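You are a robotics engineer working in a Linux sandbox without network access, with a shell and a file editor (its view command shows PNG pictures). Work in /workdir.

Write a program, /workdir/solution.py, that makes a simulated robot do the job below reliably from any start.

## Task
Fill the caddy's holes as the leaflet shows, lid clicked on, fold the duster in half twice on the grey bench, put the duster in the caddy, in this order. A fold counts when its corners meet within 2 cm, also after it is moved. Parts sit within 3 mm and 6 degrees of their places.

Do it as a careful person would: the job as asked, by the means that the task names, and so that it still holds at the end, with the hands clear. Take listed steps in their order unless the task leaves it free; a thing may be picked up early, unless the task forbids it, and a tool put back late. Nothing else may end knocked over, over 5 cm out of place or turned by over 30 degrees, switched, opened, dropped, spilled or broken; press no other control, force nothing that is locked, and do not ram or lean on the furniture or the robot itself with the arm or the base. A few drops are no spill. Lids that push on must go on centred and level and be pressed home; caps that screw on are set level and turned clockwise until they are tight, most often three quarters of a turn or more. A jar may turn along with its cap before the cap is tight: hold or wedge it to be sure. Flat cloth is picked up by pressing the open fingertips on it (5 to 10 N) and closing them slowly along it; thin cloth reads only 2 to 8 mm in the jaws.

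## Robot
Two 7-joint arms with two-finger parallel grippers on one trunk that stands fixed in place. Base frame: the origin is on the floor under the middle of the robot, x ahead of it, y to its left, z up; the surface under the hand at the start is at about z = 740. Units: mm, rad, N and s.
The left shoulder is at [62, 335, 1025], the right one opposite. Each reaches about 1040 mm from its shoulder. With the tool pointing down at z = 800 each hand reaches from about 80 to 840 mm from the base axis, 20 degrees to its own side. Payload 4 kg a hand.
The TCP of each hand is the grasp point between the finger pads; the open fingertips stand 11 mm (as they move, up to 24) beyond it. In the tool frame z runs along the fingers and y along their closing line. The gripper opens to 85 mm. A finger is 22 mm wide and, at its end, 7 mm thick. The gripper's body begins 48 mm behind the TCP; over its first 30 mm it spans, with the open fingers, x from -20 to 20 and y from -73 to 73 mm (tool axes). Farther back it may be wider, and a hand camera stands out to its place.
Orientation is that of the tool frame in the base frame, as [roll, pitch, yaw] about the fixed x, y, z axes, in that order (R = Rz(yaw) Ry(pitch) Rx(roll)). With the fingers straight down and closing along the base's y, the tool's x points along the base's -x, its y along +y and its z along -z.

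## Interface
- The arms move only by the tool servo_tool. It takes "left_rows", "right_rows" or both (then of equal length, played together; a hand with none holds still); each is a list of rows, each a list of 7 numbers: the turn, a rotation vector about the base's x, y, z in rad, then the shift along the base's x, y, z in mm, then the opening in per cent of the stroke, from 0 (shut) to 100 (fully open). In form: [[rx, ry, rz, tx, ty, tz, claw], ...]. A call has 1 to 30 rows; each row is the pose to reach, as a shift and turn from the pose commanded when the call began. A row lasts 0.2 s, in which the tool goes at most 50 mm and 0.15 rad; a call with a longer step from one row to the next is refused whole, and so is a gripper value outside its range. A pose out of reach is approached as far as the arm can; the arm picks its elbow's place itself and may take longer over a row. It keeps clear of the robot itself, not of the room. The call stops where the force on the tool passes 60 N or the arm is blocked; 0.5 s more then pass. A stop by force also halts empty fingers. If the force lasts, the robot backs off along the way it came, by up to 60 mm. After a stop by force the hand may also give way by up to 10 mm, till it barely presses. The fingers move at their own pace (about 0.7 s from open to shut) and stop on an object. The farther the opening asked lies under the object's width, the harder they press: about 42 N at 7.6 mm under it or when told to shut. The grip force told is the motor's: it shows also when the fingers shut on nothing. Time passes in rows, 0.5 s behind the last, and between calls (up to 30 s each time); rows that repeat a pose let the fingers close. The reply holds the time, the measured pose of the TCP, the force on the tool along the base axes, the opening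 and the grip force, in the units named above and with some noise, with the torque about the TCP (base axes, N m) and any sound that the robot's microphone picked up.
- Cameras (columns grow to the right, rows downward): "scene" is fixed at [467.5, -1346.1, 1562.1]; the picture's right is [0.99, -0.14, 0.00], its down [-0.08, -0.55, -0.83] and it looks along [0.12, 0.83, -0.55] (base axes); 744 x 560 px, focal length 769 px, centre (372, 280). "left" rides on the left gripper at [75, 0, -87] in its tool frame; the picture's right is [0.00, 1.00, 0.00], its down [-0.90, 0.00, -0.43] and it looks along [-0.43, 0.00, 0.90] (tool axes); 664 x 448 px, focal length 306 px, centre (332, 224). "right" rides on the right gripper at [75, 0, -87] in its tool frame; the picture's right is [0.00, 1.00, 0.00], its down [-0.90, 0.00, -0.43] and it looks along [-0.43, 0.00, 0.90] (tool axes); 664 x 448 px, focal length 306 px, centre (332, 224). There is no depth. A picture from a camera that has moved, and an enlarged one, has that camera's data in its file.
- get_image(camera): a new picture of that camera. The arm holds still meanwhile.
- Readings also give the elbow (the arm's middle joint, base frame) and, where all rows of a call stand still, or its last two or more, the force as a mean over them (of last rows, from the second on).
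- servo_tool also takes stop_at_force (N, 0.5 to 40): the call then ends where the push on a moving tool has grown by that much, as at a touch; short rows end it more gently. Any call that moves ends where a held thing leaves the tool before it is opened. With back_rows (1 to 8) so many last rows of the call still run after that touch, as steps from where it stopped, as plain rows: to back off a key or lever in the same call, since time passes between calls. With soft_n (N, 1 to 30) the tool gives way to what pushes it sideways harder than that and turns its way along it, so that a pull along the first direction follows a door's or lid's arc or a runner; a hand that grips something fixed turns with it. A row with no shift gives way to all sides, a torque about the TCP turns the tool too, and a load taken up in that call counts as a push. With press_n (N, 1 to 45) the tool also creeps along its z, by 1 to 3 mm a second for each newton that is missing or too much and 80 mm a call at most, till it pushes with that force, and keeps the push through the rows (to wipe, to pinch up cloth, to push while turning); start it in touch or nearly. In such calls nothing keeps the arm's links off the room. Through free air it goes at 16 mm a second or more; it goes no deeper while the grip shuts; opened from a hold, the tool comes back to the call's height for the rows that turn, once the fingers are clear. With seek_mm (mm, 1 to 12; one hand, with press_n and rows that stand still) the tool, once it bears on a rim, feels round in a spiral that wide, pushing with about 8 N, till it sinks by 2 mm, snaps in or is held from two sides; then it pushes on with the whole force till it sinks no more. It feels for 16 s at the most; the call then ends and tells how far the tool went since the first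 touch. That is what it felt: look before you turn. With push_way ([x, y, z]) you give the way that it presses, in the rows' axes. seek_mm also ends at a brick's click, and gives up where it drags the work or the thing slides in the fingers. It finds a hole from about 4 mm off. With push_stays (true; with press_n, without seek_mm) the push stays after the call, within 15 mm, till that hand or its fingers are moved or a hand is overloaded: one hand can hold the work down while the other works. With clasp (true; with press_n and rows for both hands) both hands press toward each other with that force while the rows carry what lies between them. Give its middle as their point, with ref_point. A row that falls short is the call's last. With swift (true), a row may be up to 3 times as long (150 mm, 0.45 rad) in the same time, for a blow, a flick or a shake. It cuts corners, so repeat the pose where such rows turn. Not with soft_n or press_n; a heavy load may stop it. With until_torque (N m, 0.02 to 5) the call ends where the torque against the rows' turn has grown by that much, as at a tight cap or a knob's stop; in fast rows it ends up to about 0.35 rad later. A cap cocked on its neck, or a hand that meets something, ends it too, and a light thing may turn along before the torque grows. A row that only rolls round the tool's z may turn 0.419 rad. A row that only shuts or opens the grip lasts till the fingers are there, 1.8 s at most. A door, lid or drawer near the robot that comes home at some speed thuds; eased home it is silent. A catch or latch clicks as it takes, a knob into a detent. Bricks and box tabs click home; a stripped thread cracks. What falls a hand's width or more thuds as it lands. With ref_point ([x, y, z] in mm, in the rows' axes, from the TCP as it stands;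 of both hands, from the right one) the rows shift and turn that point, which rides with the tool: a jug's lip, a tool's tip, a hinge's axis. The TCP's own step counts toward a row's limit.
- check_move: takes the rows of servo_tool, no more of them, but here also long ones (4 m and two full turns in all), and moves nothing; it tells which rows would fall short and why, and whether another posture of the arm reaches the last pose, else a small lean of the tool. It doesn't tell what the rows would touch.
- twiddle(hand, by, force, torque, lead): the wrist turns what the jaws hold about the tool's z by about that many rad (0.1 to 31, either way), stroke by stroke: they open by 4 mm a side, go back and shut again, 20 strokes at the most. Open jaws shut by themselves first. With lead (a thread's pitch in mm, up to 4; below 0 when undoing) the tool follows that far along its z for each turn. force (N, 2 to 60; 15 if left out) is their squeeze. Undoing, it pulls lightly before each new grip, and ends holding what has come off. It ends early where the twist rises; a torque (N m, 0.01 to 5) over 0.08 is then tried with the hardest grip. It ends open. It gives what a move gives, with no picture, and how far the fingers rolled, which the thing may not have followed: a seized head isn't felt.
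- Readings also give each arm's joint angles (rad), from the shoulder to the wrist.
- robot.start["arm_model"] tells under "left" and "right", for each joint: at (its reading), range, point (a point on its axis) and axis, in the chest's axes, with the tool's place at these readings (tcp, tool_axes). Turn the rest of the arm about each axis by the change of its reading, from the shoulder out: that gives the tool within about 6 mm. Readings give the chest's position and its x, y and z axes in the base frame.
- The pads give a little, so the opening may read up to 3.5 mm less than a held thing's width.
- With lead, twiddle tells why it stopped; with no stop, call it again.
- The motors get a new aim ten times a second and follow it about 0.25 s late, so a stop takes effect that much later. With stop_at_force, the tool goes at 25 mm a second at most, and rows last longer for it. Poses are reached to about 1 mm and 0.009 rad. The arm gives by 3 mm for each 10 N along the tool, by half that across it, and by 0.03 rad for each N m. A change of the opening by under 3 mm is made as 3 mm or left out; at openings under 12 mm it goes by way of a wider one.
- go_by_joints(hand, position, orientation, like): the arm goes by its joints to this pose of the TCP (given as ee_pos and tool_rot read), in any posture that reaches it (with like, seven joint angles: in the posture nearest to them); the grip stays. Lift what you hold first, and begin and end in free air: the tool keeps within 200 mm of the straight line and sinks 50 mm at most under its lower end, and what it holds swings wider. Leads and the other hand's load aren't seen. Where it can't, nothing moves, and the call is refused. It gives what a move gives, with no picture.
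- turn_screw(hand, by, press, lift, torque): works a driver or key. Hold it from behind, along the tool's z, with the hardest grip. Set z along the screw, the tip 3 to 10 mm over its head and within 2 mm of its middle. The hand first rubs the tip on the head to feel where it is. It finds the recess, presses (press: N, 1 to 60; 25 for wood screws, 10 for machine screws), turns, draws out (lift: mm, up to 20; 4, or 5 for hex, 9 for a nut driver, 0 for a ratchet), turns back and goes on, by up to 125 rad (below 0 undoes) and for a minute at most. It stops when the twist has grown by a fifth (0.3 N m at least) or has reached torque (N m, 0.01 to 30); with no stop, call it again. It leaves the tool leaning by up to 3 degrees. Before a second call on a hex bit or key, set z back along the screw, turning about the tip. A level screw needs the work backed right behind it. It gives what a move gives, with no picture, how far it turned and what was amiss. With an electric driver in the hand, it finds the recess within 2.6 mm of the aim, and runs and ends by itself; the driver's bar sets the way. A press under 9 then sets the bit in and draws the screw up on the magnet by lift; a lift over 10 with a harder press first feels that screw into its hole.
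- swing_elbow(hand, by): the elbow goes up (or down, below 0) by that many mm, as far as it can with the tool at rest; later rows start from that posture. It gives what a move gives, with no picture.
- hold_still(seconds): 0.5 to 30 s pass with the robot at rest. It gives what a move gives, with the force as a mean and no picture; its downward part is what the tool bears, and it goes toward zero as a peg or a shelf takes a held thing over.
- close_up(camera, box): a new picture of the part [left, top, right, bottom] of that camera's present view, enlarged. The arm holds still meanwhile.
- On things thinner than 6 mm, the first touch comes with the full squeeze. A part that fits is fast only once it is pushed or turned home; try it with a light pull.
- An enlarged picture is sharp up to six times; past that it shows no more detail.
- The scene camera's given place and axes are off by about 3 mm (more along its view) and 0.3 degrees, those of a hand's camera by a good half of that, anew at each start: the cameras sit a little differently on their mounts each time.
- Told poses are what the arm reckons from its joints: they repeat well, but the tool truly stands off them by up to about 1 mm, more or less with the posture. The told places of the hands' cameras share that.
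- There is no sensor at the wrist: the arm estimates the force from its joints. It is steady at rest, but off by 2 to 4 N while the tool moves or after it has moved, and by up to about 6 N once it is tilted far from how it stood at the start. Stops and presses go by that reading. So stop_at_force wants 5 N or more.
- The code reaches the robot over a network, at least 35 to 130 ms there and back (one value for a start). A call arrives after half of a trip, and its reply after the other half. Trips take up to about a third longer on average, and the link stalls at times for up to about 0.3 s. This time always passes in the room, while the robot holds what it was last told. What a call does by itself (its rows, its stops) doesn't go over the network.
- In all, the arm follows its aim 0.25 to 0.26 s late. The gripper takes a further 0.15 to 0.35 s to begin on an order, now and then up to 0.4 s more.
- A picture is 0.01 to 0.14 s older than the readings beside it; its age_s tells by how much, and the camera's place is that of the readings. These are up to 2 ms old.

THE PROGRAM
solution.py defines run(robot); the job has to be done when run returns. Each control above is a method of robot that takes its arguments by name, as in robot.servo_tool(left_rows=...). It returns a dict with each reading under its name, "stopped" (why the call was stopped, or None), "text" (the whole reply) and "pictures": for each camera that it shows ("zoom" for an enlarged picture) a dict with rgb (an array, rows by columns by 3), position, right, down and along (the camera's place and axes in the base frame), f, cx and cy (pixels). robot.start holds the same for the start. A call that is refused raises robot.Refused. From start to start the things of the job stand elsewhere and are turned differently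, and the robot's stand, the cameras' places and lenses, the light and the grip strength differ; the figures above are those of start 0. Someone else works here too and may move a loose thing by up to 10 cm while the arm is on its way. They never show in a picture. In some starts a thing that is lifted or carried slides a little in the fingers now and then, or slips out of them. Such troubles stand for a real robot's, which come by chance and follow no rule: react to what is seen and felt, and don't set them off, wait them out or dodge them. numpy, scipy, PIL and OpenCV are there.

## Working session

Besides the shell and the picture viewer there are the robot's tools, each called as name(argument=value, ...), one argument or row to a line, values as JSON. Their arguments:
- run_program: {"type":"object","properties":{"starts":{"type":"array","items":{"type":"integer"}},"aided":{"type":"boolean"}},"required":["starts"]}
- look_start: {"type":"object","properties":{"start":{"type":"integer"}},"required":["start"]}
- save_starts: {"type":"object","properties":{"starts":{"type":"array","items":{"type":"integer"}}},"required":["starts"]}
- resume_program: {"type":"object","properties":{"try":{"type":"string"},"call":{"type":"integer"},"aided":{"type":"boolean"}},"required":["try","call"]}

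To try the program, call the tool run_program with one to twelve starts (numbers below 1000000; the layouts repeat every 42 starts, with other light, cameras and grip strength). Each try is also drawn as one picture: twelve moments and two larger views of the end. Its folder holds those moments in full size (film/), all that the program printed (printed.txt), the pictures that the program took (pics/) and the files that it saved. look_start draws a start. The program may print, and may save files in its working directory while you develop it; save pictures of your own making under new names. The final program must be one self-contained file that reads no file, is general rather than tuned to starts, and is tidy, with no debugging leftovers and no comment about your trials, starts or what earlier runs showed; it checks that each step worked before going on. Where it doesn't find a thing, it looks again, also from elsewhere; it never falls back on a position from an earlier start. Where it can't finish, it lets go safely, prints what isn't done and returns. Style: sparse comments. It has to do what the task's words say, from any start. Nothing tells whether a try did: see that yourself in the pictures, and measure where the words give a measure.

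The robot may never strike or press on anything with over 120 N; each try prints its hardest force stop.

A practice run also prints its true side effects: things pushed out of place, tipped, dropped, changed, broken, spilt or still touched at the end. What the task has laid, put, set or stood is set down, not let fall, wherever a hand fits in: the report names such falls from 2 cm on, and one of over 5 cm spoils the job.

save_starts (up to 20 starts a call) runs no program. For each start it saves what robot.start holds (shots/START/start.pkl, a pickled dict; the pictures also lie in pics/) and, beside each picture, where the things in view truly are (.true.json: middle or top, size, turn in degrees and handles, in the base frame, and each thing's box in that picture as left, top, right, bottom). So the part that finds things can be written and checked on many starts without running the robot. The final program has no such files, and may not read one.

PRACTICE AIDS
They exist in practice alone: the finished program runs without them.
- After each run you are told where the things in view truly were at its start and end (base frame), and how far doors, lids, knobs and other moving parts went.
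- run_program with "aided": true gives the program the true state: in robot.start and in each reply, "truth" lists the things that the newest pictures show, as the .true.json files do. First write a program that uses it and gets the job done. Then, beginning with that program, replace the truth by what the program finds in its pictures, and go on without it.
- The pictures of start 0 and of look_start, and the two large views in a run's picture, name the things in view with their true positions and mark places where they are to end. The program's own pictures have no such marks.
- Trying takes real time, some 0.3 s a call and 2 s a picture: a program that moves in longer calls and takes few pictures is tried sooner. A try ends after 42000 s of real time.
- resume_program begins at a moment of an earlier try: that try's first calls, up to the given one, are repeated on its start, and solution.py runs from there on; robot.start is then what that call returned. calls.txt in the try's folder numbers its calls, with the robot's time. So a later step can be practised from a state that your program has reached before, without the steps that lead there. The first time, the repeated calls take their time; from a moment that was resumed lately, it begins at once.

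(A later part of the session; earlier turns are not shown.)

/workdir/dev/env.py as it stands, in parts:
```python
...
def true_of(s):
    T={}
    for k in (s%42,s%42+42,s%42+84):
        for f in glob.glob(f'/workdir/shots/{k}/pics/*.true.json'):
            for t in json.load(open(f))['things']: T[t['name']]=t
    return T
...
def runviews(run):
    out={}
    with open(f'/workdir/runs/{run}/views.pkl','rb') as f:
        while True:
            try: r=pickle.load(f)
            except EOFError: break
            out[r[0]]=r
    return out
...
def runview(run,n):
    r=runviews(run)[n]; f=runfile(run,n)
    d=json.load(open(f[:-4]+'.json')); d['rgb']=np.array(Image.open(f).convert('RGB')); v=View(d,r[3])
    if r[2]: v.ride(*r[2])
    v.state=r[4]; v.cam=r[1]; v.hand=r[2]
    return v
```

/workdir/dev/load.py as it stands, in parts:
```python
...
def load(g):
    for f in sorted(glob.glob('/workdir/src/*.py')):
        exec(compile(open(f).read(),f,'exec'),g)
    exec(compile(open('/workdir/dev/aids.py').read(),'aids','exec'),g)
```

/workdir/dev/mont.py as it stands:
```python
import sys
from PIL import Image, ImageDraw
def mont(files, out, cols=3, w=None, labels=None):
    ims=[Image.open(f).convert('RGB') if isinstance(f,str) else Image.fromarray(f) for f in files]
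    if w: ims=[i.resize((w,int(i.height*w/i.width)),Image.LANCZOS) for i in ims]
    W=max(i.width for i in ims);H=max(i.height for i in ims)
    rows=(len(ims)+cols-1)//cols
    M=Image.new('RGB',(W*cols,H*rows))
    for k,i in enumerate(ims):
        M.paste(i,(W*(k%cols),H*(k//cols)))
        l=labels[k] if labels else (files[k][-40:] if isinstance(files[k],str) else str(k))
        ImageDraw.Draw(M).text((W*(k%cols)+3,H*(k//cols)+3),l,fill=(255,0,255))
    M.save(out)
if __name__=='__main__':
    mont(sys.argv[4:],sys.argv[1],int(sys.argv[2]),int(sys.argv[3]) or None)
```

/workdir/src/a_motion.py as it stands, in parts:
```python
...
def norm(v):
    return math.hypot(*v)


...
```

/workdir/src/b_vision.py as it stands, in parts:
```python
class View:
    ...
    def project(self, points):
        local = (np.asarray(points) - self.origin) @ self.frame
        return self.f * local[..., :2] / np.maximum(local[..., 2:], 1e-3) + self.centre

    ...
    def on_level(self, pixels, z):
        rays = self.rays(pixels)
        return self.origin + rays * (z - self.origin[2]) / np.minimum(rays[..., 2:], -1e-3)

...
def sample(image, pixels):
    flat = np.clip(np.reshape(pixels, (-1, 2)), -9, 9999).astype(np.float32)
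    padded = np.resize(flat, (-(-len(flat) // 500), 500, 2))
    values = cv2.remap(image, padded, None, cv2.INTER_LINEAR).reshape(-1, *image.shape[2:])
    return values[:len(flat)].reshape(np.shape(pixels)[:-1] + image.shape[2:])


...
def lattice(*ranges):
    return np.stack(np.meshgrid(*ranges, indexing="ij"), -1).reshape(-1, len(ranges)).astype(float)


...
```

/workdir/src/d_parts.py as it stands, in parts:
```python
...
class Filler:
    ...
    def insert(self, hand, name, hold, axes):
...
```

```bash
cd /workdir && cat src/d_parts.py && cat dev/aids.py dev/env.py dev/load.py
```

```text
# For each part: its width in the jaws, the height on it that is gripped, and how far the fingertips pass that.
GRIPS = {"can": (52.0, 30.0, 8.5), "lid": (53.5, 6.5, 4.2), "stick": (26.0, 40.0, 14.0),
         "bar": (24.0, 43.0, 15.0), "brush": (20.0, 39.0, 14.0)}
PITCHES = (0.0, 0.2, -0.2, 0.4, -0.35, 0.6)
LID_SEAT = CADDY_FLOOR + 32.5
HOVER = 62.0


def grip_point(name, foot, axes):
    """Where the TCP is when it holds a part that stands on foot."""
    width, height, depth = GRIPS[name]
    return foot + height * UP - (fingertip(width) - depth) * axes[:, 2]


def yaw_of(axes):
    return bearing(axes[:, 0])


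class Filler:
    """Puts the parts into the caddy."""

    def __init__(self, place):
        self.place, self.rig = place, place.rig

    def seat(self, name):
        if name == "lid":
            return at(self.place.parts["can"][0], LID_SEAT)
        return at(out_of(self.place.caddy, HOLES[name]), CADDY_FLOOR)

    def stance(self, hand, name, foot, yaw, pitch, seated=False):
        """The cost and the tool axes of the best way to hold a part that stands on foot."""
        place = self.place
        outward = bearing(foot - SHOULDER[hand])
        headings = yaw + np.arange(4) * math.pi / 2 if name == "bar" else yaw + np.arange(24) * math.pi / 12
        balls = hand_balls(GRIPS[name][0] + (10 if seated else 22))
        parked = placed(hand_balls(STROKE), *PARK[OTHER[hand]])
        best = (math.inf, None)
        for heading in headings:
            axes = tool_axes(heading, pitch)
            pos = grip_point(name, foot, axes)
            effort = max(strain(hand, pos, axes), strain(hand, at(pos, 900), axes))
            if effort >= 1:
                continue
            swept = np.concatenate([placed(balls, pos + z * UP, axes) for z in (0, 25, 60)])
            room = place.clearance(swept, (name, "can") if seated and name == "lid" else (name,), parked)
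            if room < 1.5:
                continue
            cost = 1.5 * effort ** 2 + 0.15 * abs(wrap(heading - outward)) + max(0, 12 - room) / 5
            cost += max(0, 10 - place.heap_distance(swept)) / 6
            if seated:
                cost += abs(math.sin(heading - yaw)) * 0.3
            best = min(best, (cost, axes), key=lambda option: option[0])
        return best

    def carry_plan(self, hand, name, source, goal, seated):
        """The cheapest (cost, hand, axes to pick with, axes to put down with) between two (foot, yaw)."""
        best = (math.inf, hand, None, None)
        for pitch in PITCHES:
            if 3 * abs(pitch) < best[0]:
                (cost, pick), (more, put) = self.stance(hand, name, *source, pitch), self.stance(hand, name, *goal, pitch, seated)
                best = min(best, (cost + more + 3 * abs(pitch), hand, pick, put), key=lambda plan: plan[0])
        return best

    def relay_spots(self, name):
        """Free places on the bench that both hands get at, the best first."""
        place = self.place
        spots = lattice(np.arange(320, 700, 20), np.arange(-260, 400, 20), [BENCH_Z])
        room = place.room_on_bench(spots) + 25
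        for other, (origin, _) in place.parts.items():
            if other != name:
                room = np.minimum(room, np.linalg.norm(spots[:, :2] - origin[:2], axis=1) - SIZES[other][0])
        if len(place.heap):
            room = np.minimum(room, np.linalg.norm(spots[:, None, :2] - place.heap, axis=2).min(1))
        far = np.max([np.linalg.norm(spots[:, :2] - SHOULDER[hand][:2], axis=1) for hand in HANDS], 0)
        cost = np.maximum(far - 600, 0) / 60 + np.maximum(130 - room, 0) / 30 + np.abs(spots[:, 1]) / 400
        return spots[room > 65][np.argsort(cost[room > 65])]

    def next_carry(self, name):
        """How to take a part to its seat or, if no hand can, to where the other hand gets it."""
        origin, axes = self.place.parts[name]
        source, seat = (origin, yaw_of(axes)), (self.seat(name), self.place.caddy[2])
        plans = [(*self.carry_plan(hand, name, source, seat, True), None) for hand in HANDS]
        if min(plan[0] for plan in plans) > 4:
            for spot, hand in itertools.product(self.relay_spots(name)[:12:6], HANDS):
                yaw = bearing(spot - SHOULDER[OTHER[hand]])
                cost, *first = self.carry_plan(hand, name, source, (spot, yaw), False)
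                if cost < math.inf and norm(spot - origin) > 40:
                    plans.append((cost + 2 + self.carry_plan(OTHER[hand], name, (spot, yaw), seat, True)[0], *first, spot))
        cost, *plan = min(plans, key=lambda plan: plan[0])
        note("plan", name, [round(p[0], 1) for p in plans], plan[0], plan[3])
        if cost == math.inf:
            raise Failed(f"no hand can take the {name} to its place")
        return plan

    def sight(self, hand, name):
        """Looks closely at a standing part and takes its exact place."""
        origin, axes = self.place.parts[name]
        view = self.rig.peer(hand, origin + SIZES[name][1] * 0.6 * UP, 55)
        square = name == "bar"
        rows = lattice(np.arange(-15, 16, 2.5), np.arange(-15, 16, 2.5), np.arange(0, 1.57, 0.2) if square else [0])
        row, score = search(SHAPES[name], [view], standing(origin[2]), rows + at(origin, 0), (1, 1, 0.07 * square), 1.5, 0.4, 2)
        note("sight", name, row, score, row[:2] - origin[:2])
        if score > 0.27:
            self.place.parts[name] = at(row, origin[2]), turn((yaw_of(axes) + wrap(row[2] - yaw_of(axes), math.pi / 2)) * UP)
        return score > 0.27

    def pick(self, hand, name, axes):
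        """Takes a standing part and lifts it; returns its pose in the tool frame."""
        place, rig = self.place, self.rig
        width = GRIPS[name][0]
        foot, planned = place.parts[name]
        above = grip_point(name, foot, axes) + (SIZES[name][1] - GRIPS[name][1] + 42) * UP
        place.travel(hand, above, axes, claw=min(width + 22, STROKE))
        if not self.sight(hand, name):
            raise Failed(f"the {name} is not where it was")
        foot, found = place.parts[name]
        if name == "bar":
            axes = found @ planned.T @ axes
        pos = grip_point(name, foot, axes)
        rig.move(hand, at(pos, above[2] - 15), axes)
        if rig.move(hand, pos, axes, speed=60, stop_at_force=9)["stopped"] and rig.pos(hand)[2] > pos[2] + 2.5:
            raise Failed(f"the fingers met something at the {name}")
        self.settle(hand, pos, axes)
        rig.jaws({hand: width - 10}, 4)
        note("grip", name, rig.width(hand), rig.state[hand + "_finger_force"], rig.pos(hand) - pos)
        if abs(rig.width(hand) - width + 1) > 3.5:
            raise Failed(f"the {name} is not in the jaws")
        del place.parts[name]
        return rig.axes(hand).T @ (foot - rig.pos(hand)) * [1, 0, 1], tool_axes(0, self.pitch(hand)).T

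    def pitch(self, hand):
        return math.asin(self.rig.axes(hand)[2, 0])

    def settle(self, hand, pos, axes):
        """Takes out what is left between the hand and a pose."""
        rig = self.rig
        if norm(rig.pos(hand) - pos) > 0.35 or Rotation.from_matrix(rig.axes(hand) @ axes.T).magnitude() > 0.006:
            rig.move(hand, pos, axes)

    def held_pose(self, hand, hold):
        return self.rig.pos(hand) + self.rig.axes(hand) @ hold[0], self.rig.axes(hand) @ hold[1]

    def carry(self, hand, name, hold, foot, axes):
        rig = self.rig
        self.place.travel(hand, foot - axes @ hold[0], axes, load=part_balls(name, *hold))

    def check_hold(self, hand, name, hold):
        """Sees how far a part has slid down in the fingers."""
        rig = self.rig
        origin, axes = self.held_pose(hand, hold)
        view = rig.peer(hand, origin + SIZES[name][1] * 0.6 * axes[:, 2], 50)
        slides = np.arange(-8, 22, 0.25)
        scores = SHAPES[name].edge_score([view], origin - np.outer(slides, UP), np.tile(axes, (len(slides), 1, 1)), 0.7)
        slide = slides[np.argmax(scores)]
        note("hold", name, slide, scores.max(), true_hold(rig, hand, name, origin))
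        return (hold[0] - slide * rig.axes(hand)[2], hold[1]) if abs(slide) > 2 else hold

    def sight_caddy(self, hand, name, held):
        """Takes the caddy's exact place from a close view of its holes."""
        place = self.place
        hulls = [held] + [part_hull(other, *pose) for other, pose in place.parts.items()]
        view = self.rig.peer(hand, at(self.seat(name), BLOCK_TOP), 95).without(hulls)
        shape = block_shape([hole for hole in HOLES if PARTS.index(hole) >= PARTS.index(name)])
        hole = at(HOLES.get(name, HOLES["can"]), 0)

        def poses(rows):
            origins, axes = standing(pivot=hole)(rows)
            return origins + rows[:, 3:] * UP, axes
        start = np.array([*out_of(place.caddy, hole)[:2], place.caddy[2], 0])
        rows = start + lattice(np.arange(-12, 13, 3), np.arange(-12, 13, 3), (-0.04, 0, 0.04), [0])
        row, score = search(shape, [view], poses, rows, (1, 1, 0.01, 1), 2, 0.5, 1)
        note("block", name, (row - start) * [1, 1, 57.3, 1], score, shape.edge_score([view], *poses(row[None]), 0.5))
        if score < 0.2 or shape.edge_score([view], *poses(row[None]), 0.5)[0] < 0.48 or abs(row[3]) > 5:
            return False
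        place.set_caddy([*poses(row[None])[0][0, :2], row[2]])
        return True

    def insert(self, hand, name, hold, axes):
        place, rig = self.place, self.rig
        planned = place.caddy[2]
        back = at(way(yaw_of(axes)), 0) * (SIZES[name][0] + 5)
        mouth = CADDY_FLOOR + SIZES["can"][1] if name == "lid" else BLOCK_TOP
        self.carry(hand, name, hold, at(self.seat(name), mouth + HOVER) - back, axes)
        hold = self.check_hold(hand, name, hold)
        held = part_hull(name, *self.held_pose(hand, hold), 3)
        if not self.sight_caddy(hand, name, held):
            raise Failed("the caddy is not where it was")
        if name == "lid":
            self.sight_can(hand, held)
        axes = turn((place.caddy[2] - planned) * UP) @ axes
        home = self.seat(name) - axes @ hold[0]
        ready = home + (mouth + 4 - self.seat(name)[2]) * UP
        rig.follow({hand: [(at(ready, rig.pos(hand)[2] - 5), axes), (ready, axes)]}, speed=90)
        self.settle(hand, ready, axes)
        reply = rig.move(hand, home - 2 * UP, axes, speed=15, stop_at_force=7)
        note("insert", name, rig.pos(hand) - home, rig.force(hand), reply["stopped"], reply.get("sound"))
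        if name == "lid":
            rig.jaws({hand: GRIPS[name][0] + 10}, 3)
            rig.shift(hand, 22 * UP)
            rig.jaws({hand: 12}, 2)
            top = at(self.seat(name), LID_SEAT + 11) - fingertip(12) * axes[:, 2]
            rig.move(hand, top + 9 * UP, axes)
            rig.move(hand, top - 2 * UP, axes, speed=12, stop_at_force=6)
            note("touch", rig.pos(hand) - top, rig.force(hand))
            for force in (10, 20, 30, 45, 10):
                reply = rig.jaws({hand: rig.claw[hand]}, 3, press_n=force, push_way=[0, 0, -1])
                note("press", force, rig.pos(hand) - top, rig.force(hand), reply["stopped"], reply.get("sound"), truth(rig, "can lid"))
        elif rig.pos(hand)[2] > home[2] + 4:
            reply = rig.jaws({hand: rig.claw[hand]}, 3, press_n=10, seek_mm=4, push_way=[0, 0, -1])
            note("seek", rig.pos(hand) - home, reply["text"][-300:])
        self.let_go(hand, name)
        place.parts[name] = self.seat(name), turn(place.caddy[2] * UP)
        self.sight(hand, name)

    def sight_can(self, hand, held):
        origin, axes = self.place.parts["can"]
        view = self.rig.peer(hand, origin + SIZES["can"][1] * UP, 45).without([held])
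        rim = Shape([(25, 0), (25, 1)]).ring(25, 0, 60, 1).spot("cream", [(8, 0, -4), (0, 12, -4), (0, -12, -4)])
        row, score = refine(rim, [view], standing(origin[2] + SIZES["can"][1]), at(origin, 0), (1, 1, 0), 1.0, 0.4)
        note("rim", row[:2] - origin[:2], row[:2] - self.seat("can")[:2], score)
        self.place.parts["can"] = at(row, origin[2]), axes

    def let_go(self, hand, name):
        rig = self.rig
        rig.jaws({hand: GRIPS[name][0] + 10}, 3)
        rig.shift(hand, (SIZES[name][1] - GRIPS[name][1] + 42) * UP, speed=90)

    def set_down(self, hand, name, hold, spot, axes):
        rig = self.rig
        self.carry(hand, name, hold, spot + 28 * UP, axes)
        hold = self.check_hold(hand, name, hold)
        rig.move(hand, spot + 5 * UP - axes @ hold[0], axes)
        rig.move(hand, spot - 3 * UP - axes @ hold[0], axes, speed=12, stop_at_force=5)
        self.let_go(hand, name)
        self.place.parts[name] = spot, turn(yaw_of(axes) * UP)

    def fit(self, name):
        while True:
            hand, pick, put, spot = self.next_carry(name)
            self.place.park(OTHER[hand])
            hold = self.pick(hand, name, pick)
            self.rig.shift(hand, 25 * UP, speed=80)
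            if spot is None:
                return self.insert(hand, name, hold, put)
            self.set_down(hand, name, hold, spot, put)
import time as _time, pickle as _pickle
np.set_printoptions(precision=1,suppress=True,linewidth=200)
def truth(rig,name):
    for t in rig.state.get('truth') or []:
        if t['name']==name: return t
def corners(rig):
    t=truth(rig,'duster')
    return None if t is None else np.array(t['own_corners'])
def zoom_scene(rig,p,r=250):
    v=View(rig.robot.start['pictures']['scene']) if 'scene' in rig.robot.start['pictures'] else getattr(rig,'_sv',None) or rig.look('scene')
    rig._sv=v
    c=v.project(p); s=r*v.f/norm(p-v.origin)
    return rig.look('scene',[max(0,c[0]-s*1.33),max(0,c[1]-s),min(744,c[0]+s*1.33),min(560,c[1]+s)])
def show(rig,tag):
    t=truth(rig,'duster')
    print(tag,'t=%.0f'%rig.state['clock'],'real %.0f'%(_time.time()-_T0),'w',rig.width('left'),rig.width('right'),None if t is None else (np.array(t['own_corners']).astype(int).tolist(),t['lies_open'],{k:v for k,v in t.items() if k not in('name','centre','corners','own_corners','lies_open','box')}),rig.state['stopped'] or '')
_T0=_time.time()
_RIG=[None]
def note(*a):
    r=_RIG[0]
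    s=' '.join(('%.2f'%x if isinstance(x,float) else np.array2string(x,precision=2 if abs(x).max()<20 else 1) if isinstance(x,np.ndarray) and x.size else str(x)) for x in a).replace('\n','')
    if r is None: print(s); return
    with open('notes.txt','a') as f: f.write('[%d t%.0f] %s\n'%(getattr(r,'_n',0),r.state.get('clock',0),s))
_STD=('clock','left_','right_','chest','left joints','right joints','taken')
_call0=Rig.call
def _call(self,name,**a):
    _RIG[0]=self; self._n=getattr(self,'_n',0)+1; t0=_time.time()
    try: r=_call0(self,name,**a)
    except Exception as e:
        note('REFUSED',name,str(e)[:300]); raise
    extra=' | '.join(l for l in r['text'].split('\n') if not l.startswith(_STD) and 'times; it has' not in l)
    hs=[h for h in HANDS if h+'_rows' in a or a.get('hand')==h]
    with open('trace.txt','a') as f:
        f.write('%d t%.1f (%.0fs) %s %s '%(self._n,self.state['clock'],_time.time()-_T0,name,{k:(len(v) if k.endswith('_rows') and isinstance(v,list) else v) for k,v in a.items()}))
        for h in hs:
            hd,ln=split_axes(self.axes(h)); f.write('%s %s hd%.0f lean%s w%.1f F%s J%s '%(h[0],self.pos(h),math.degrees(hd),np.round(np.degrees(ln)),self.width(h),self.force(h),np.array(self.state[h+'_joint angles'])))
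        t=truth(self,'duster')
        if t and hs: f.write(' C%s'%np.array(t['own_corners']).astype(int).tolist())
        f.write(' '+extra+'\n')
    if extra and 'changed by as much as was asked' not in extra: note('  >>',extra[:260])
    if 'camera' in a:
        c=a['camera']
        with open('views.pkl','ab') as f: _pickle.dump((self._n,c,(self.pos(c),self.axes(c),self.width(c),self.mount[c]) if c in HANDS else None,self.cast.get(c),{k:v for k,v in self.state.items() if k not in('pictures','text','arm_model')}),f)
    return r
Rig.call=_call
def checkpoint(place,tag):
    r=place.rig
    _pickle.dump(dict(n=r._n,claw=r.claw,mount=r.mount,cast=r.cast,place={k:v for k,v in place.__dict__.items() if k!='rig'}),open('cp_%s.pkl'%tag,'wb'))
    note('CHECKPOINT',tag)
TN={'can':'blue polish can','lid':'can lid','stick':'white lime stick','bar':'red rouge bar','brush':'dabbing brush'}
def true_hold(rig,hand,name,origin):
    t=truth(rig,TN[name])
    if not t: return ''
    d=np.array(t['centre'])-origin-SIZES[name][1]/2*UP
    return 'TRUE %s tilt %s'%(tool_axes(split_axes(rig.axes(hand))[0]).T@d,t['tilt'])
import sys,pickle,json,glob,os; sys.path.insert(0,'/workdir/dev')
import load; load.load(globals())
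from mont import mont
from PIL import Image
def mkview(d):
    v=View.__new__(View); v.__dict__.update(d); return v
def fileview(png):
    d=json.load(open(png[:-4]+'.json')); d['rgb']=np.array(Image.open(png).convert('RGB')); return View(d)
def true_of(s):
    T={}
    for k in (s%42,s%42+42,s%42+84):
        for f in glob.glob(f'/workdir/shots/{k}/pics/*.true.json'):
            for t in json.load(open(f))['things']: T[t['name']]=t
    return T
def mkview(d,cast=None):
    return View(dict(rgb=d['rgb'],position=d['origin'],right=d['frame'][:,0],down=d['frame'][:,1],along=d['frame'][:,2],f=d['f'],cx=d['centre'][0]+.5,cy=d['centre'][1]+.5),cast)
def draw(im,v,shape,origins,axes,col=(0,255,0),k=1):
    p,t,seen=shape.outline(v,origins,axes)
    for q in v.project(p[0][seen[0]]):
        if abs(q).max()<5000: cv2.circle(im,tuple(np.round(((q+.5)*k-.5)*16).astype(int).tolist()),16,col,-1,cv2.LINE_AA,4)
    return im
def runviews(run):
    out={}
    with open(f'/workdir/runs/{run}/views.pkl','rb') as f:
        while True:
            try: r=pickle.load(f)
            except EOFError: break
            out[r[0]]=r
    return out
def runfile(run,n):
    fs=sorted(f for f in glob.glob(f'/workdir/runs/{run}/pics/*.png') if not os.path.basename(f).startswith('000_'))
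    fs.sort(key=lambda f:int(os.path.basename(f).split('_')[0]))
    ks=sorted(runviews(run)); return fs[len(fs)-len(ks)+ks.index(n)]
def runview(run,n):
    r=runviews(run)[n]; f=runfile(run,n)
    d=json.load(open(f[:-4]+'.json')); d['rgb']=np.array(Image.open(f).convert('RGB')); v=View(d,r[3])
    if r[2]: v.ride(*r[2])
    v.state=r[4]; v.cam=r[1]; v.hand=r[2]
    return v
import glob
G={'__name__':'sol'}
def load(g):
    for f in sorted(glob.glob('/workdir/src/*.py')):
        exec(compile(open(f).read(),f,'exec'),g)
    exec(compile(open('/workdir/dev/aids.py').read(),'aids','exec'),g)
```

```bash
cd /workdir && ls runs | tail -8; for s in 36 24; do echo == $s; cut -c1-230 runs/010_start$s/notes.txt; done
```

```text
009_start30
009_start5
010_start1
010_start15
010_start19
010_start24
010_start3
010_start36
== 36
[4 t7] furniture [677.  324.1  -0. ] 0.50 [906.9 240.1  -1.5] 0.70
[10 t15] caddy [600.7 183.9   1.7] 0.64
[10 t15] part bar [418.4 549.7   1.2] 0.67
[10 t15] part can [483.2 887.3   0. ] 0.53
[10 t15] part stick [363.6 531.5   0. ] 0.49
[10 t15] part lid [379.3 361.2   0. ] 0.77
[10 t15] part brush [443.7 452.7   0. ] 0.64
[10 t15] plan can [np.float64(2.1), inf] left None
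[12 t23]   >> right hand out of reach, approached as far as the arm can: row 1
[14 t28] sight can [483.3 888.8   0. ] 0.71 [0.14 1.59]
[18 t34] grip can 51.60 31.40 [-0.42  0.46  0.93]
[21 t41] hold can -0.75 0.63 TRUE [ 0.4 -0.5  0.2] tilt 1
[22 t41] block can [-0.14 -1.08 -0.3   0.8 ] 0.72 [0.72]
[25 t46] insert can [-0.01 -0.2   0.29] [ 0.9 -0.1  2.7] None None
[28 t50] sight can [721.3 122.5   0. ] 0.79 [-0.11  0.04]
[28 t50] plan lid [np.float64(1.1), np.float64(2.1)] left None
[30 t55] sight lid [379.8 361.1   0. ] 0.76 [ 0.46 -0.11]
[34 t60] grip lid 52.80 30.90 [0.94 0.26 1.01]
[37 t68] hold lid -8.00 0.52 TRUE [-1.3 -0.2 -6.3] tilt 2
[38 t68] block lid [ 0.28 -0.19  0.16  0.33] 0.75 [0.75]
[39 t68] rim [ 0.98 -0.52] [ 0.88 -0.48] 0.80
[42 t72] insert lid [1.04 0.23 5.4 ] [2.3 0.1 0.5] stopped in row 6 (left hand): the force on the tool changed by as much as was asked; the commanded pose now lies on the row's line, as far along as the tool got None
[47 t79] touch [ 0.43 -0.31  4.85] [ 0.1 -0.2  2.5]
[48 t80] press 10 [ 0.73 -0.31  4.45] [-1.5  0.   9.4] None None {'name': 'can lid', 'centre': [723.0, 123.0, 787.0], 'size': [54.0, 54.0, 11.0], 'yaw': 123.0, 'tilt': 0, 'foot_top_z': [781.0, 793.0]}
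[49 t82]   >> heard: snap
[49 t82] press 20 [ 0.83 -0.41  3.05] [-6.5  1.7 19.1] None None {'name': 'can lid', 'centre': [723.0, 122.0, 786.0], 'size': [54.0, 54.0, 11.0], 'yaw': 123.0, 'tilt': 0, 'foot_top_z': [780.0, 792.0]}
[50 t84] press 30 [ 1.03 -0.51  2.85] [-11.6   3.4  30.8] None None {'name': 'can lid', 'centre': [723.0, 122.0, 786.0], 'size': [54.0, 54.0, 11.0], 'yaw': 123.0, 'tilt': 0, 'foot_top_z': [780.0, 791.0]}
[51 t86] press 45 [ 4.43 -3.51  0.65] [-9.3  1.7 39.8] None None {'name': 'can lid', 'centre': [724.0, 122.0, 786.0], 'size': [54.0, 54.0, 11.0], 'yaw': 123.0, 'tilt': 0, 'foot_top_z': [780.0, 791.0]}
[52 t88] press 10 [ 2.93 -1.21  3.45] [ 0.4  0.3 13.1] None None {'name': 'can lid', 'centre': [722.0, 122.0, 786.0], 'size': [54.0, 54.0, 11.0], 'yaw': 123.0, 'tilt': 0, 'foot_top_z': [780.0, 792.0]}
[55 t92] sight lid [721.5 121.6   0. ] 0.71 [-1.03 -0.11]
[55 t92] plan stick [np.float64(1.2), inf] left None
[57 t97] sight stick [362.9 530.6   0. ] 0.49 [-0.69 -0.9 ]
[61 t104] grip stick 26.10 31.70 [ 0.11 -0.03  0.13]
[64 t110] hold stick -1.00 0.49 TRUE [ 0.2  0.3 -0.1] tilt 0
[65 t110] block stick [0.52 0.14 0.08 0.42] 0.74 [0.74]
[68 t115] insert stick [-0.02  0.03  0.3 ] [0.3 0.6 3.7] None None
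[71 t118] sight stick [714.5 188.2   0. ] 0.58 [-0.18  0.25]
[71 t118] plan bar [np.float64(0.8), inf] left None
[73 t123] sight bar [418.2 549.5   1.2] 0.69 [-0.18 -0.21]
[77 t130] grip bar 24.10 31.40 [ 0.48 -0.1  -0.31]
[80 t136] hold bar -0.25 0.61 TRUE [-0.4 -0.1 -0.2] tilt 1
[81 t136] block bar [ 0.61  0.66  0.05 -2.81] 0.76 [0.76]
[84 t141] insert bar [-0.32 -0.24  0.1 ] [1.2 0.6 4.4] None None
[87 t144] sight bar [709.1 239.    0.1] 0.44 [-0.39 -0.28]
[87 t144] plan brush [np.float64(0.9), inf] left None
[89 t148] sight brush [444.8 453.5   0. ] 0.41 [1.11 0.81]
[93 t155] grip brush 20.90 29.00 [-0.22 -0.31 -0.12]
[96 t160] hold brush -3.25 0.43 TRUE [-1.3 -0.6  0.4] tilt 0
[97 t160] block brush [-0.38  0.    0.19 -1.59] 0.73 [0.73]
[100 t164] insert brush [-0.29  0.06 19.25] [ 1.   1.  -0.5] stopped in row 4 (left hand): the force on the tool changed by as much as was asked; the commanded pose now lies on the row's line, as far along as the tool got None
[101 t169]   >> the left tool went since the first touch: [1.0, -1.5, -16.0] | stopped in row 5 (left hand): it sank and bears again, or is held from two sides; the commanded pose is now the measured one
[101 t169] seek [ 0.81 -1.54  3.45] 2.094, -4.887]the left tool went since the first touch: [1.0, -1.5, -16.0]chest position: [0.1, -0.0, 1024.9]chest axes: [[1.0, 0.0, 0.0], [0.0, 1.0, 0.0], [0.0, 0.0, 1.0]]stopped in row 5 (left
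[104 t173] sight brush [703.9 286.3   0. ] 0.33 [0.32 0.39]
[104 t173] CHECKPOINT filled
== 24
[4 t7] furniture [726.7  18.2  -0. ] 0.55 [888.8  58.9  -1.6] 0.50
[10 t13] caddy [ 606.5 -163.6    0.1] 0.62
[10 t13] part bar [404.5 431.    1.1] 0.56
[10 t13] part can [504.5 171.8   0. ] 0.52
[10 t13] part stick [638.3  44.5   0. ] 0.47
[10 t13] part lid [542.3 414.3   0. ] 0.73
[10 t13] part brush [473.6 106.2   0. ] 0.62
[10 t13] plan can [np.float64(3.2), np.float64(2.0)] right None
[13 t23] sight can [503.7 172.5   0. ] 0.65 [-0.81  0.67]
[17 t34] grip can 52.00 18.60 [0.16 0.45 0.53]
[20 t40] hold can 0.75 0.59 TRUE [ 0.2 -0.4  0.1] tilt 0
[21 t40] block can [-0.56 -1.03  0.16 -0.94] 0.67 [0.67]
[24 t45] insert can [ 0.77 -0.57  0.1 ] [ 0.3 -1.2  3.7] None None
[27 t48] sight can [ 545.4 -285.9    0. ] 0.71 [ 0.01 -0.54]
[27 t48] plan lid [np.float64(1.9), inf] left None
[30 t54] sight lid [540.5 412.6   0. ] 0.68 [-1.8  -1.69]
[34 t66] grip lid 53.20 18.80 [-0.12 -0.04  1.97]
[37 t72] hold lid 2.00 0.74 TRUE [ 0.2 -0.9 -0.2] tilt 1
[38 t72] block lid [-0.23 -0.47 -0.19  1.27] 0.66 [0.66]
[39 t72] rim [ 0.38 -0.14] [ 0.39 -0.68] 0.81
[42 t76] insert lid [0.5  0.01 3.43] [0.3 2.3 3.8] stopped in row 6 (left hand): the force on the tool changed by as much as was asked; the commanded pose now lies on the row's line, as far along as the tool got None
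[47 t84] touch [ 0.66 -0.49  7.21] [0.2 0.8 3.2]
[48 t86] press 10 [ 0.96 -0.79  6.81] [-0.5  2.8  9.6] None None {'name': 'can lid', 'centre': [546.0, -287.0, 787.0], 'size': [54.0, 54.0, 11.0], 'yaw': 54.0, 'tilt': 0, 'foot_top_z': [781.0, 793.0]}
[49 t87]   >> heard: snap
[49 t87] press 20 [ 0.66 -0.79  5.51] [-4.9  7.6 18.9] None None {'name': 'can lid', 'centre': [546.0, -286.0, 786.0], 'size': [54.0, 54.0, 11.0], 'yaw': 54.0, 'tilt': 0, 'foot_top_z': [780.0, 791.0]}
[50 t89] press 30 [ 0.46 -0.99  5.31] [-8.4 12.4 29.7] None None {'name': 'can lid', 'centre': [546.0, -286.0, 786.0], 'size': [54.0, 54.0, 11.0], 'yaw': 54.0, 'tilt': 0, 'foot_top_z': [780.0, 791.0]}
[51 t90] press 45 [ 1.46 -1.99  5.01] [-13.1  17.3  43.5] None None {'name': 'can lid', 'centre': [547.0, -287.0, 786.0], 'size': [54.0, 54.0, 11.0], 'yaw': 54.0, 'tilt': 0, 'foot_top_z': [780.0, 791.0]}
[52 t92] press 10 [ 1.86 -1.99  5.91] [-0.9  2.7 11.8] None None {'name': 'can lid', 'centre': [547.0, -287.0, 786.0], 'size': [54.0, 54.0, 11.0], 'yaw': 54.0, 'tilt': 0, 'foot_top_z': [780.0, 792.0]}
[55 t96] sight lid [ 545.2 -287.5    0. ] 0.72 [-0.35 -0.91]
[55 t96] plan stick [np.float64(2.8), np.float64(1.1)] right None
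[58 t106] sight stick [636.6  43.7   0. ] 0.68 [-1.76 -0.77]
[62 t112] grip stick 25.90 18.70 [0.49 0.43 0.83]
[65 t116] hold stick 14.50 0.59 TRUE [ 0.2 -0.2 15.3] tilt 0
[66 t116] block stick [ 1.12 -0.47  0.27  0.23] 0.74 [0.74]
[69 t121] insert stick [0.65 0.54 1.1 ] [0.5 0.  1.9] stopped in row 8 (right hand): the force on the tool changed by as much as was asked; the commanded pose now lies on the row's line, as far along as the tool got None
[72 t125] sight stick [ 611.5 -278.6    0. ] 0.67 [-0.39  0.11]
[72 t125] plan bar [inf, inf, np.float64(2.1), np.float64(2.1)] left [420. -60. 740.]
[75 t130] sight bar [404.1 430.    1. ] 0.71 [-0.39 -0.98]
[79 t137] grip bar 24.00 18.60 [ 0.22 -0.04 -0.31]
[82 t142] hold bar -1.25 0.68 TRUE [-0.  -0.8 -0.3] tilt 0
[86 t148] plan bar [inf, np.float64(0.0)] right None
[89 t155] sight bar [420.8 -60.    0.6] 0.70 [0.81 0.  ]
[93 t162] grip bar 24.00 19.00 [0.09 0.1  0.19]
[96 t166] hold bar 1.75 0.72 TRUE [ 0.  -0.2  2. ] tilt 0
[97 t166] block bar [-0.42  0.    0.   -0.61] 0.73 [0.73]
[99 t170] insert bar [0.21 0.4  2.2 ] [ 0.1 -1.8  1.7] stopped in row 8 (right hand): the force on the tool changed by as much as was asked; the commanded pose now lies on the row's line, as far along as the tool got None
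[102 t173] sight bar [ 662.  -272.5    0.1] 0.49 [-0.13  0.18]
[102 t173] plan brush [inf, np.float64(0.9)] right None
[104 t177] sight brush [473. 107.   0.] 0.46 [-0.62  0.82]
[108 t184] grip brush 20.40 17.40 [ 0.38 -0.33  0.18]
[110 t188]   >> heard: thud | stopped in row 9 (right hand): the held thing left the tool; the commanded pose is now the measured one
[110 t188] CHECKPOINT filled
```

```bash
cd /workdir && cat > tmp/t1.py <<'E'
import sys; sys.path.insert(0,'/workdir/dev')
from env import *
for s in range(0,42):
    T=true_of(s); d=T.get('duster'); b=[t for n,t in T.items() if 'bench' in n]; c=[t for n,t in T.items() if 'caddy' in n]; l=[t for n,t in T.items() if 'leaflet' in n]
    if s==0: print(d); print(list(T))
    print(s,np.array(d['centre']).astype(int),np.array(d['own_corners']).astype(int).tolist(),d['lies_open'],'| cad',np.array(c[0]['centre'][:2]).astype(int),c[0]['yaw'],'leaf',np.array(l[0]['centre'][:2]).astype(int) if l else None, 'bench', np.array(b[0].get('centre',b[0].get('top'))[:2]).astype(int) if b else None)
E
python3 tmp/t1.py; grep -h heard runs/010_start36/trace.txt | cut -c1-100; python3 - <<'E'
import pickle
f=open('/workdir/runs/010_start36/views.pkl','rb')
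while True:
    try: r=pickle.load(f)
    except EOFError: break
print([k for k in r[4]], r[4].get('heard'))
E
```

```text
{'name': 'duster', 'centre': [702.0, 186.0, 761.0], 'corners': [[728.0, 324.0, 741.0], [697.0, 315.0, 760.0], [601.0, 81.0, 744.0], [698.0, 72.0, 754.0]], 'top_z': 809.0, 'own_corners': [[737.0, 286.0, 741.0], [699.0, 215.0, 740.0], [616.0, 69.0, 741.0], [686.0, 90.0, 760.0]], 'lies_open': 0.21, 'box': [286, 206, 481, 317]}
['wooden caddy', 'blue polish can', 'white lime stick', 'red rouge bar', 'dabbing brush', 'can lid', 'duster', 'grey bench', 'caddy']
0 [702 186 761] [[737, 286, 741], [699, 215, 740], [616, 69, 741], [686, 90, 760]] 0.21 | cad [ 636 -508] 107.0 leaf None bench [ 775 -130]
1 [529 172 762] [[542, 270, 741], [531, 190, 740], [505, 30, 741], [576, 129, 741]] 0.21 | cad [ 483 -292] -150.0 leaf [ 790 -214] bench [ 575 -130]
2 [768 284 762] [[802, 367, 741], [785, 285, 741], [783, 143, 741], [695, 224, 777]] 0.23 | cad [ 628 -341] -178.0 leaf None bench [825 -30]
3 [559 255 759] [[562, 352, 741], [559, 275, 740], [546, 114, 741], [571, 152, 770]] 0.18 | cad [ 450 -322] -63.0 leaf [801   1] bench [575 -80]
4 [658  51 763] [[698, 135, 741], [663, 59, 741], [596, -84, 741], [603, 71, 749]] 0.19 | cad [ 634 -503] -108.0 leaf [ 853 -110] bench [ 725 -180]
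5 [637 156 760] [[661, 252, 741], [633, 172, 741], [598, 20, 741], [677, 135, 741]] 0.21 | cad [ 559 -523] 161.0 leaf None bench [ 675 -180]
6 [643 153 757] [[673, 258, 741], [668, 159, 741], [592, 7, 741], [685, 153, 762]] 0.22 | cad [ 544 -472] -138.0 leaf None bench [ 675 -130]
7 [570 264 757] [[623, 346, 741], [584, 273, 741], [461, 146, 741], [591, 267, 779]] 0.21 | cad [ 493 -414] -164.0 leaf [ 838 -156] bench [625 -30]
8 [729 212 756] [[771, 301, 741], [754, 225, 741], [745, 74, 741], [690, 184, 768]] 0.27 | cad [ 673 -374] -180.0 leaf None bench [775 -80]
9 [532 301 761] [[612, 407, 741], [559, 329, 741], [394, 231, 741], [544, 284, 760]] 0.23 | cad [ 483 -251] -87.0 leaf [ 817 -118] bench [575 -30]
10 [650 277 759] [[697, 363, 741], [665, 270, 741], [554, 155, 741], [669, 221, 750]] 0.23 | cad [ 654 -453] 87.0 leaf [837 -86] bench [675 -30]
11 [718 151 758] [[773, 247, 741], [733, 174, 740], [662, 22, 741], [628, 80, 741]] 0.25 | cad [ 623 -336] -152.0 leaf None bench [ 775 -130]
12 [612  96 759] [[605, 183, 741], [619, 101, 741], [616, -64, 741], [657, 104, 741]] 0.21 | cad [ 506 -410] -80.0 leaf None bench [ 625 -180]
13 [690 265 760] [[700, 367, 741], [730, 275, 741], [707, 113, 741], [611, 240, 761]] 0.24 | cad [ 542 -440] -173.0 leaf None bench [725 -80]
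14 [758 218 762] [[774, 319, 741], [752, 232, 740], [689, 83, 741], [817, 168, 741]] 0.23 | cad [ 673 -300] -29.0 leaf None bench [775 -30]
15 [773 145 757] [[785, 247, 741], [784, 153, 741], [763, 9, 741], [742, 53, 749]] 0.2 | cad [ 711 -285] 107.0 leaf None bench [ 825 -130]
16 [556 157 759] [[597, 254, 749], [560, 171, 741], [486, 25, 741], [577, 106, 742]] 0.22 | cad [ 566 -431] 87.0 leaf None bench [ 675 -130]
17 [644 241 759] [[700, 327, 741], [651, 257, 741], [561, 107, 741], [703, 194, 741]] 0.23 | cad [ 595 -285] 177.0 leaf None bench [675 -30]
18 [508 274 761] [[519, 379, 741], [500, 291, 741], [454, 133, 741], [568, 261, 741]] 0.21 | cad [ 540 -494] 109.0 leaf [786 -67] bench [575 -80]
19 [497 106 761] [[547, 193, 741], [528, 104, 741], [519, -41, 741], [477, 34, 764]] 0.26 | cad [ 520 -506] 44.0 leaf [823 -42] bench [ 625 -130]
20 [672 145 761] [[709, 241, 741], [679, 152, 741], [629, -1, 741], [728, 90, 741]] 0.22 | cad [ 638 -248] -13.0 leaf None bench [ 725 -130]
21 [651 141 760] [[682, 242, 741], [663, 145, 741], [612, 3, 741], [648, 116, 756]] 0.19 | cad [ 560 -427] -147.0 leaf None bench [ 675 -180]
22 [647 411 761] [[676, 514, 747], [655, 421, 741], [595, 276, 741], [669, 373, 765]] 0.19 | cad [ 648 -244] 169.0 leaf [866 181] bench [725  70]
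23 [598 232 758] [[639, 336, 741], [602, 258, 741], [519, 102, 741], [639, 212, 752]] 0.23 | cad [ 579 -395] 175.0 leaf None bench [ 675 -130]
24 [673 290 757] [[674, 405, 741], [678, 315, 741], [660, 153, 741], [730, 259, 768]] 0.23 | cad [ 606 -165] 7.0 leaf None bench [725  20]
25 [746 137 759] [[777, 211, 741], [755, 137, 741], [721, -10, 741], [651, 141, 743]] 0.26 | cad [ 655 -485] 136.0 leaf None bench [ 775 -180]
26 [642 245 762] [[668, 331, 741], [650, 245, 741], [655, 102, 741], [587, 260, 768]] 0.24 | cad [ 656 -497] -2.0 leaf [858 -71] bench [ 725 -130]
27 [564 295 764] [[603, 374, 741], [601, 284, 741], [555, 141, 748], [543, 233, 773]] 0.25 | cad [ 567 -391] 120.0 leaf [806  22] bench [675 -80]
28 [709 193 756] [[779, 254, 741], [730, 201, 741], [634, 52, 741], [744, 155, 757]] 0.24 | cad [ 608 -470] 133.0 leaf None bench [ 725 -130]
29 [606 173 757] [[640, 261, 741], [615, 169, 741], [561, 26, 741], [699, 137, 741]] 0.23 | cad [ 512 -475] 29.0 leaf [ 817 -178] bench [ 625 -180]
30 [689 238 756] [[724, 335, 741], [691, 255, 741], [633, 102, 741], [779, 184, 741]] 0.24 | cad [ 592 -447] -162.0 leaf None bench [725 -80]
31 [596 313 756] [[651, 397, 741], [606, 327, 741], [526, 171, 741], [570, 310, 788]] 0.26 | cad [ 543 -253] 149.0 leaf None bench [625 -30]
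32 [551 322 762] [[562, 423, 741], [566, 324, 741], [524, 172, 741], [608, 315, 741]] 0.21 | cad [ 521 -392] 5.0 leaf [ 846 -138] bench [625 -30]
33 [735 197 760] [[776, 290, 741], [751, 196, 741], [661, 64, 741], [723, 159, 767]] 0.23 | cad [ 681 -348] 53.0 leaf None bench [825 -30]
34 [653 225 759] [[682, 316, 741], [656, 240, 741], [590, 85, 741], [691, 213, 749]] 0.22 | cad [ 551 -511] -141.0 leaf [806 -61] bench [ 675 -130]
35 [718 202 757] [[746, 292, 741], [723, 217, 741], [678, 51, 741], [743, 188, 756]] 0.21 | cad [ 668 -505] -169.0 leaf [867 -53] bench [ 775 -130]
36 [615 596 761] [[632, 700, 741], [619, 618, 740], [566, 457, 741], [653, 569, 744]] 0.2 | cad [602 183] 97.0 leaf None bench [675 320]
37 [621 235 759] [[634, 328, 741], [630, 232, 741], [565, 98, 741], [686, 217, 741]] 0.23 | cad [ 591 -404] -18.0 leaf None bench [675 -80]
38 [603 314 758] [[644, 403, 741], [610, 312, 741], [537, 177, 741], [613, 265, 755]] 0.22 | cad [ 623 -317] -175.0 leaf None bench [675 -30]
39 [464 259 758] [[536, 334, 741], [492, 290, 740], [449, 149, 741], [513, 219, 746]] 0.24 | cad [ 499 -478] -100.0 leaf [ 775 -102] bench [575 -80]
40 [617 294 759] [[636, 389, 741], [612, 326, 741], [578, 154, 741], [675, 223, 741]] 0.24 | cad [ 610 -312] -39.0 leaf None bench [725 -30]
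41 [650 304 759] [[689, 382, 741], [673, 309, 741], [595, 159, 744], [695, 253, 741]] 0.22 | cad [ 613 -445] 91.0 leaf None bench [725 -80]
49 t81.9 (86s) servo_tool {'left_rows': 5, 'press_n': 20, 'push_way': [0, 0, -1]} l [718.9 123.3 816
['stopped', 'clock', 'left_ee_pos', 'left_tool_rot', 'left_ft_force', 'left_ft_torque', 'left_width', 'left_finger_force', 'left_joint angles', 'left_elbow', 'right_ee_pos', 'right_tool_rot', 'right_ft_force', 'right_ft_torque', 'right_width', 'right_finger_force', 'right_joint angles', 'right_elbow', 'chest position', 'chest axes', 'truth', "left joints allow a turn about the tool's z of", "right joints allow a turn about the tool's z of", 'taken', '1.80 times; it has an f, cx and cy of its own', 'right hand out of reach, approached as far as the arm can', '2.37 times; it has an f, cx and cy of its own', 'left_mean force', 'right_mean force', '1.87 times; it has an f, cx and cy of its own', '1.58 times; it has an f, cx and cy of its own', '2.38 times; it has an f, cx and cy of its own', '2.27 times; it has an f, cx and cy of its own', '1.85 times; it has an f, cx and cy of its own', '1.62 times; it has an f, cx and cy of its own', '3.02 times; it has an f, cx and cy of its own', 'stopped in row 6 (left hand)', 'stopped in row 5 (left hand)', 'heard', '2.32 times; it has an f, cx and cy of its own', '1.84 times; it has an f, cx and cy of its own', '2.36 times; it has an f, cx and cy of its own', '1.82 times; it has an f, cx and cy of its own', '2.51 times; it has an f, cx and cy of its own', '1.57 times; it has an f, cx and cy of its own', 'stopped in row 4 (left hand)', 'the left tool went since the first touch'] snap
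```

```bash
cd /workdir && cat > tmp/t2.py <<'E'
import sys; sys.path.insert(0,'/workdir/dev')
from env import *
ims=[]
for run in ['010_start1','010_start3','010_start15','010_start19','010_start24','010_start36','009_start5','009_start30']:
    s=int(run.split('start')[1]); d=true_of(s)['duster']; c=np.array(d['centre'])
    best=None
    for n in list(runviews(run))[:8]:
        v=runview(run,n)
        if v.cam!='left' or v.f>400: continue
        p=v.project(c); k=norm(p-v.centre)
        if best is None or k<best[0]: best=(k,v)
    v=best[1]
    g=lattice(np.arange(200,-200,-1)+c[0],np.arange(200,-200,-1)+c[1],[750])
    im=sample(v.rgb,v.project(g)).reshape(400,400,3).copy()
    for i,k in enumerate(d['own_corners']):
        q=v.on_level(v.project(np.array(k)),750)
        cv2.circle(im,(int(200-(q[1]-c[1])),int(200-(q[0]-c[0]))),4,[(255,0,0),(0,160,0),(0,0,255),(0,0,0)][i],1)
    ims.append(im)
Image.fromarray(np.vstack([np.hstack(ims[:4]),np.hstack(ims[4:])])).save('tmp/a.png')
E
python3 tmp/t2.py
```

```text
(no output)
```

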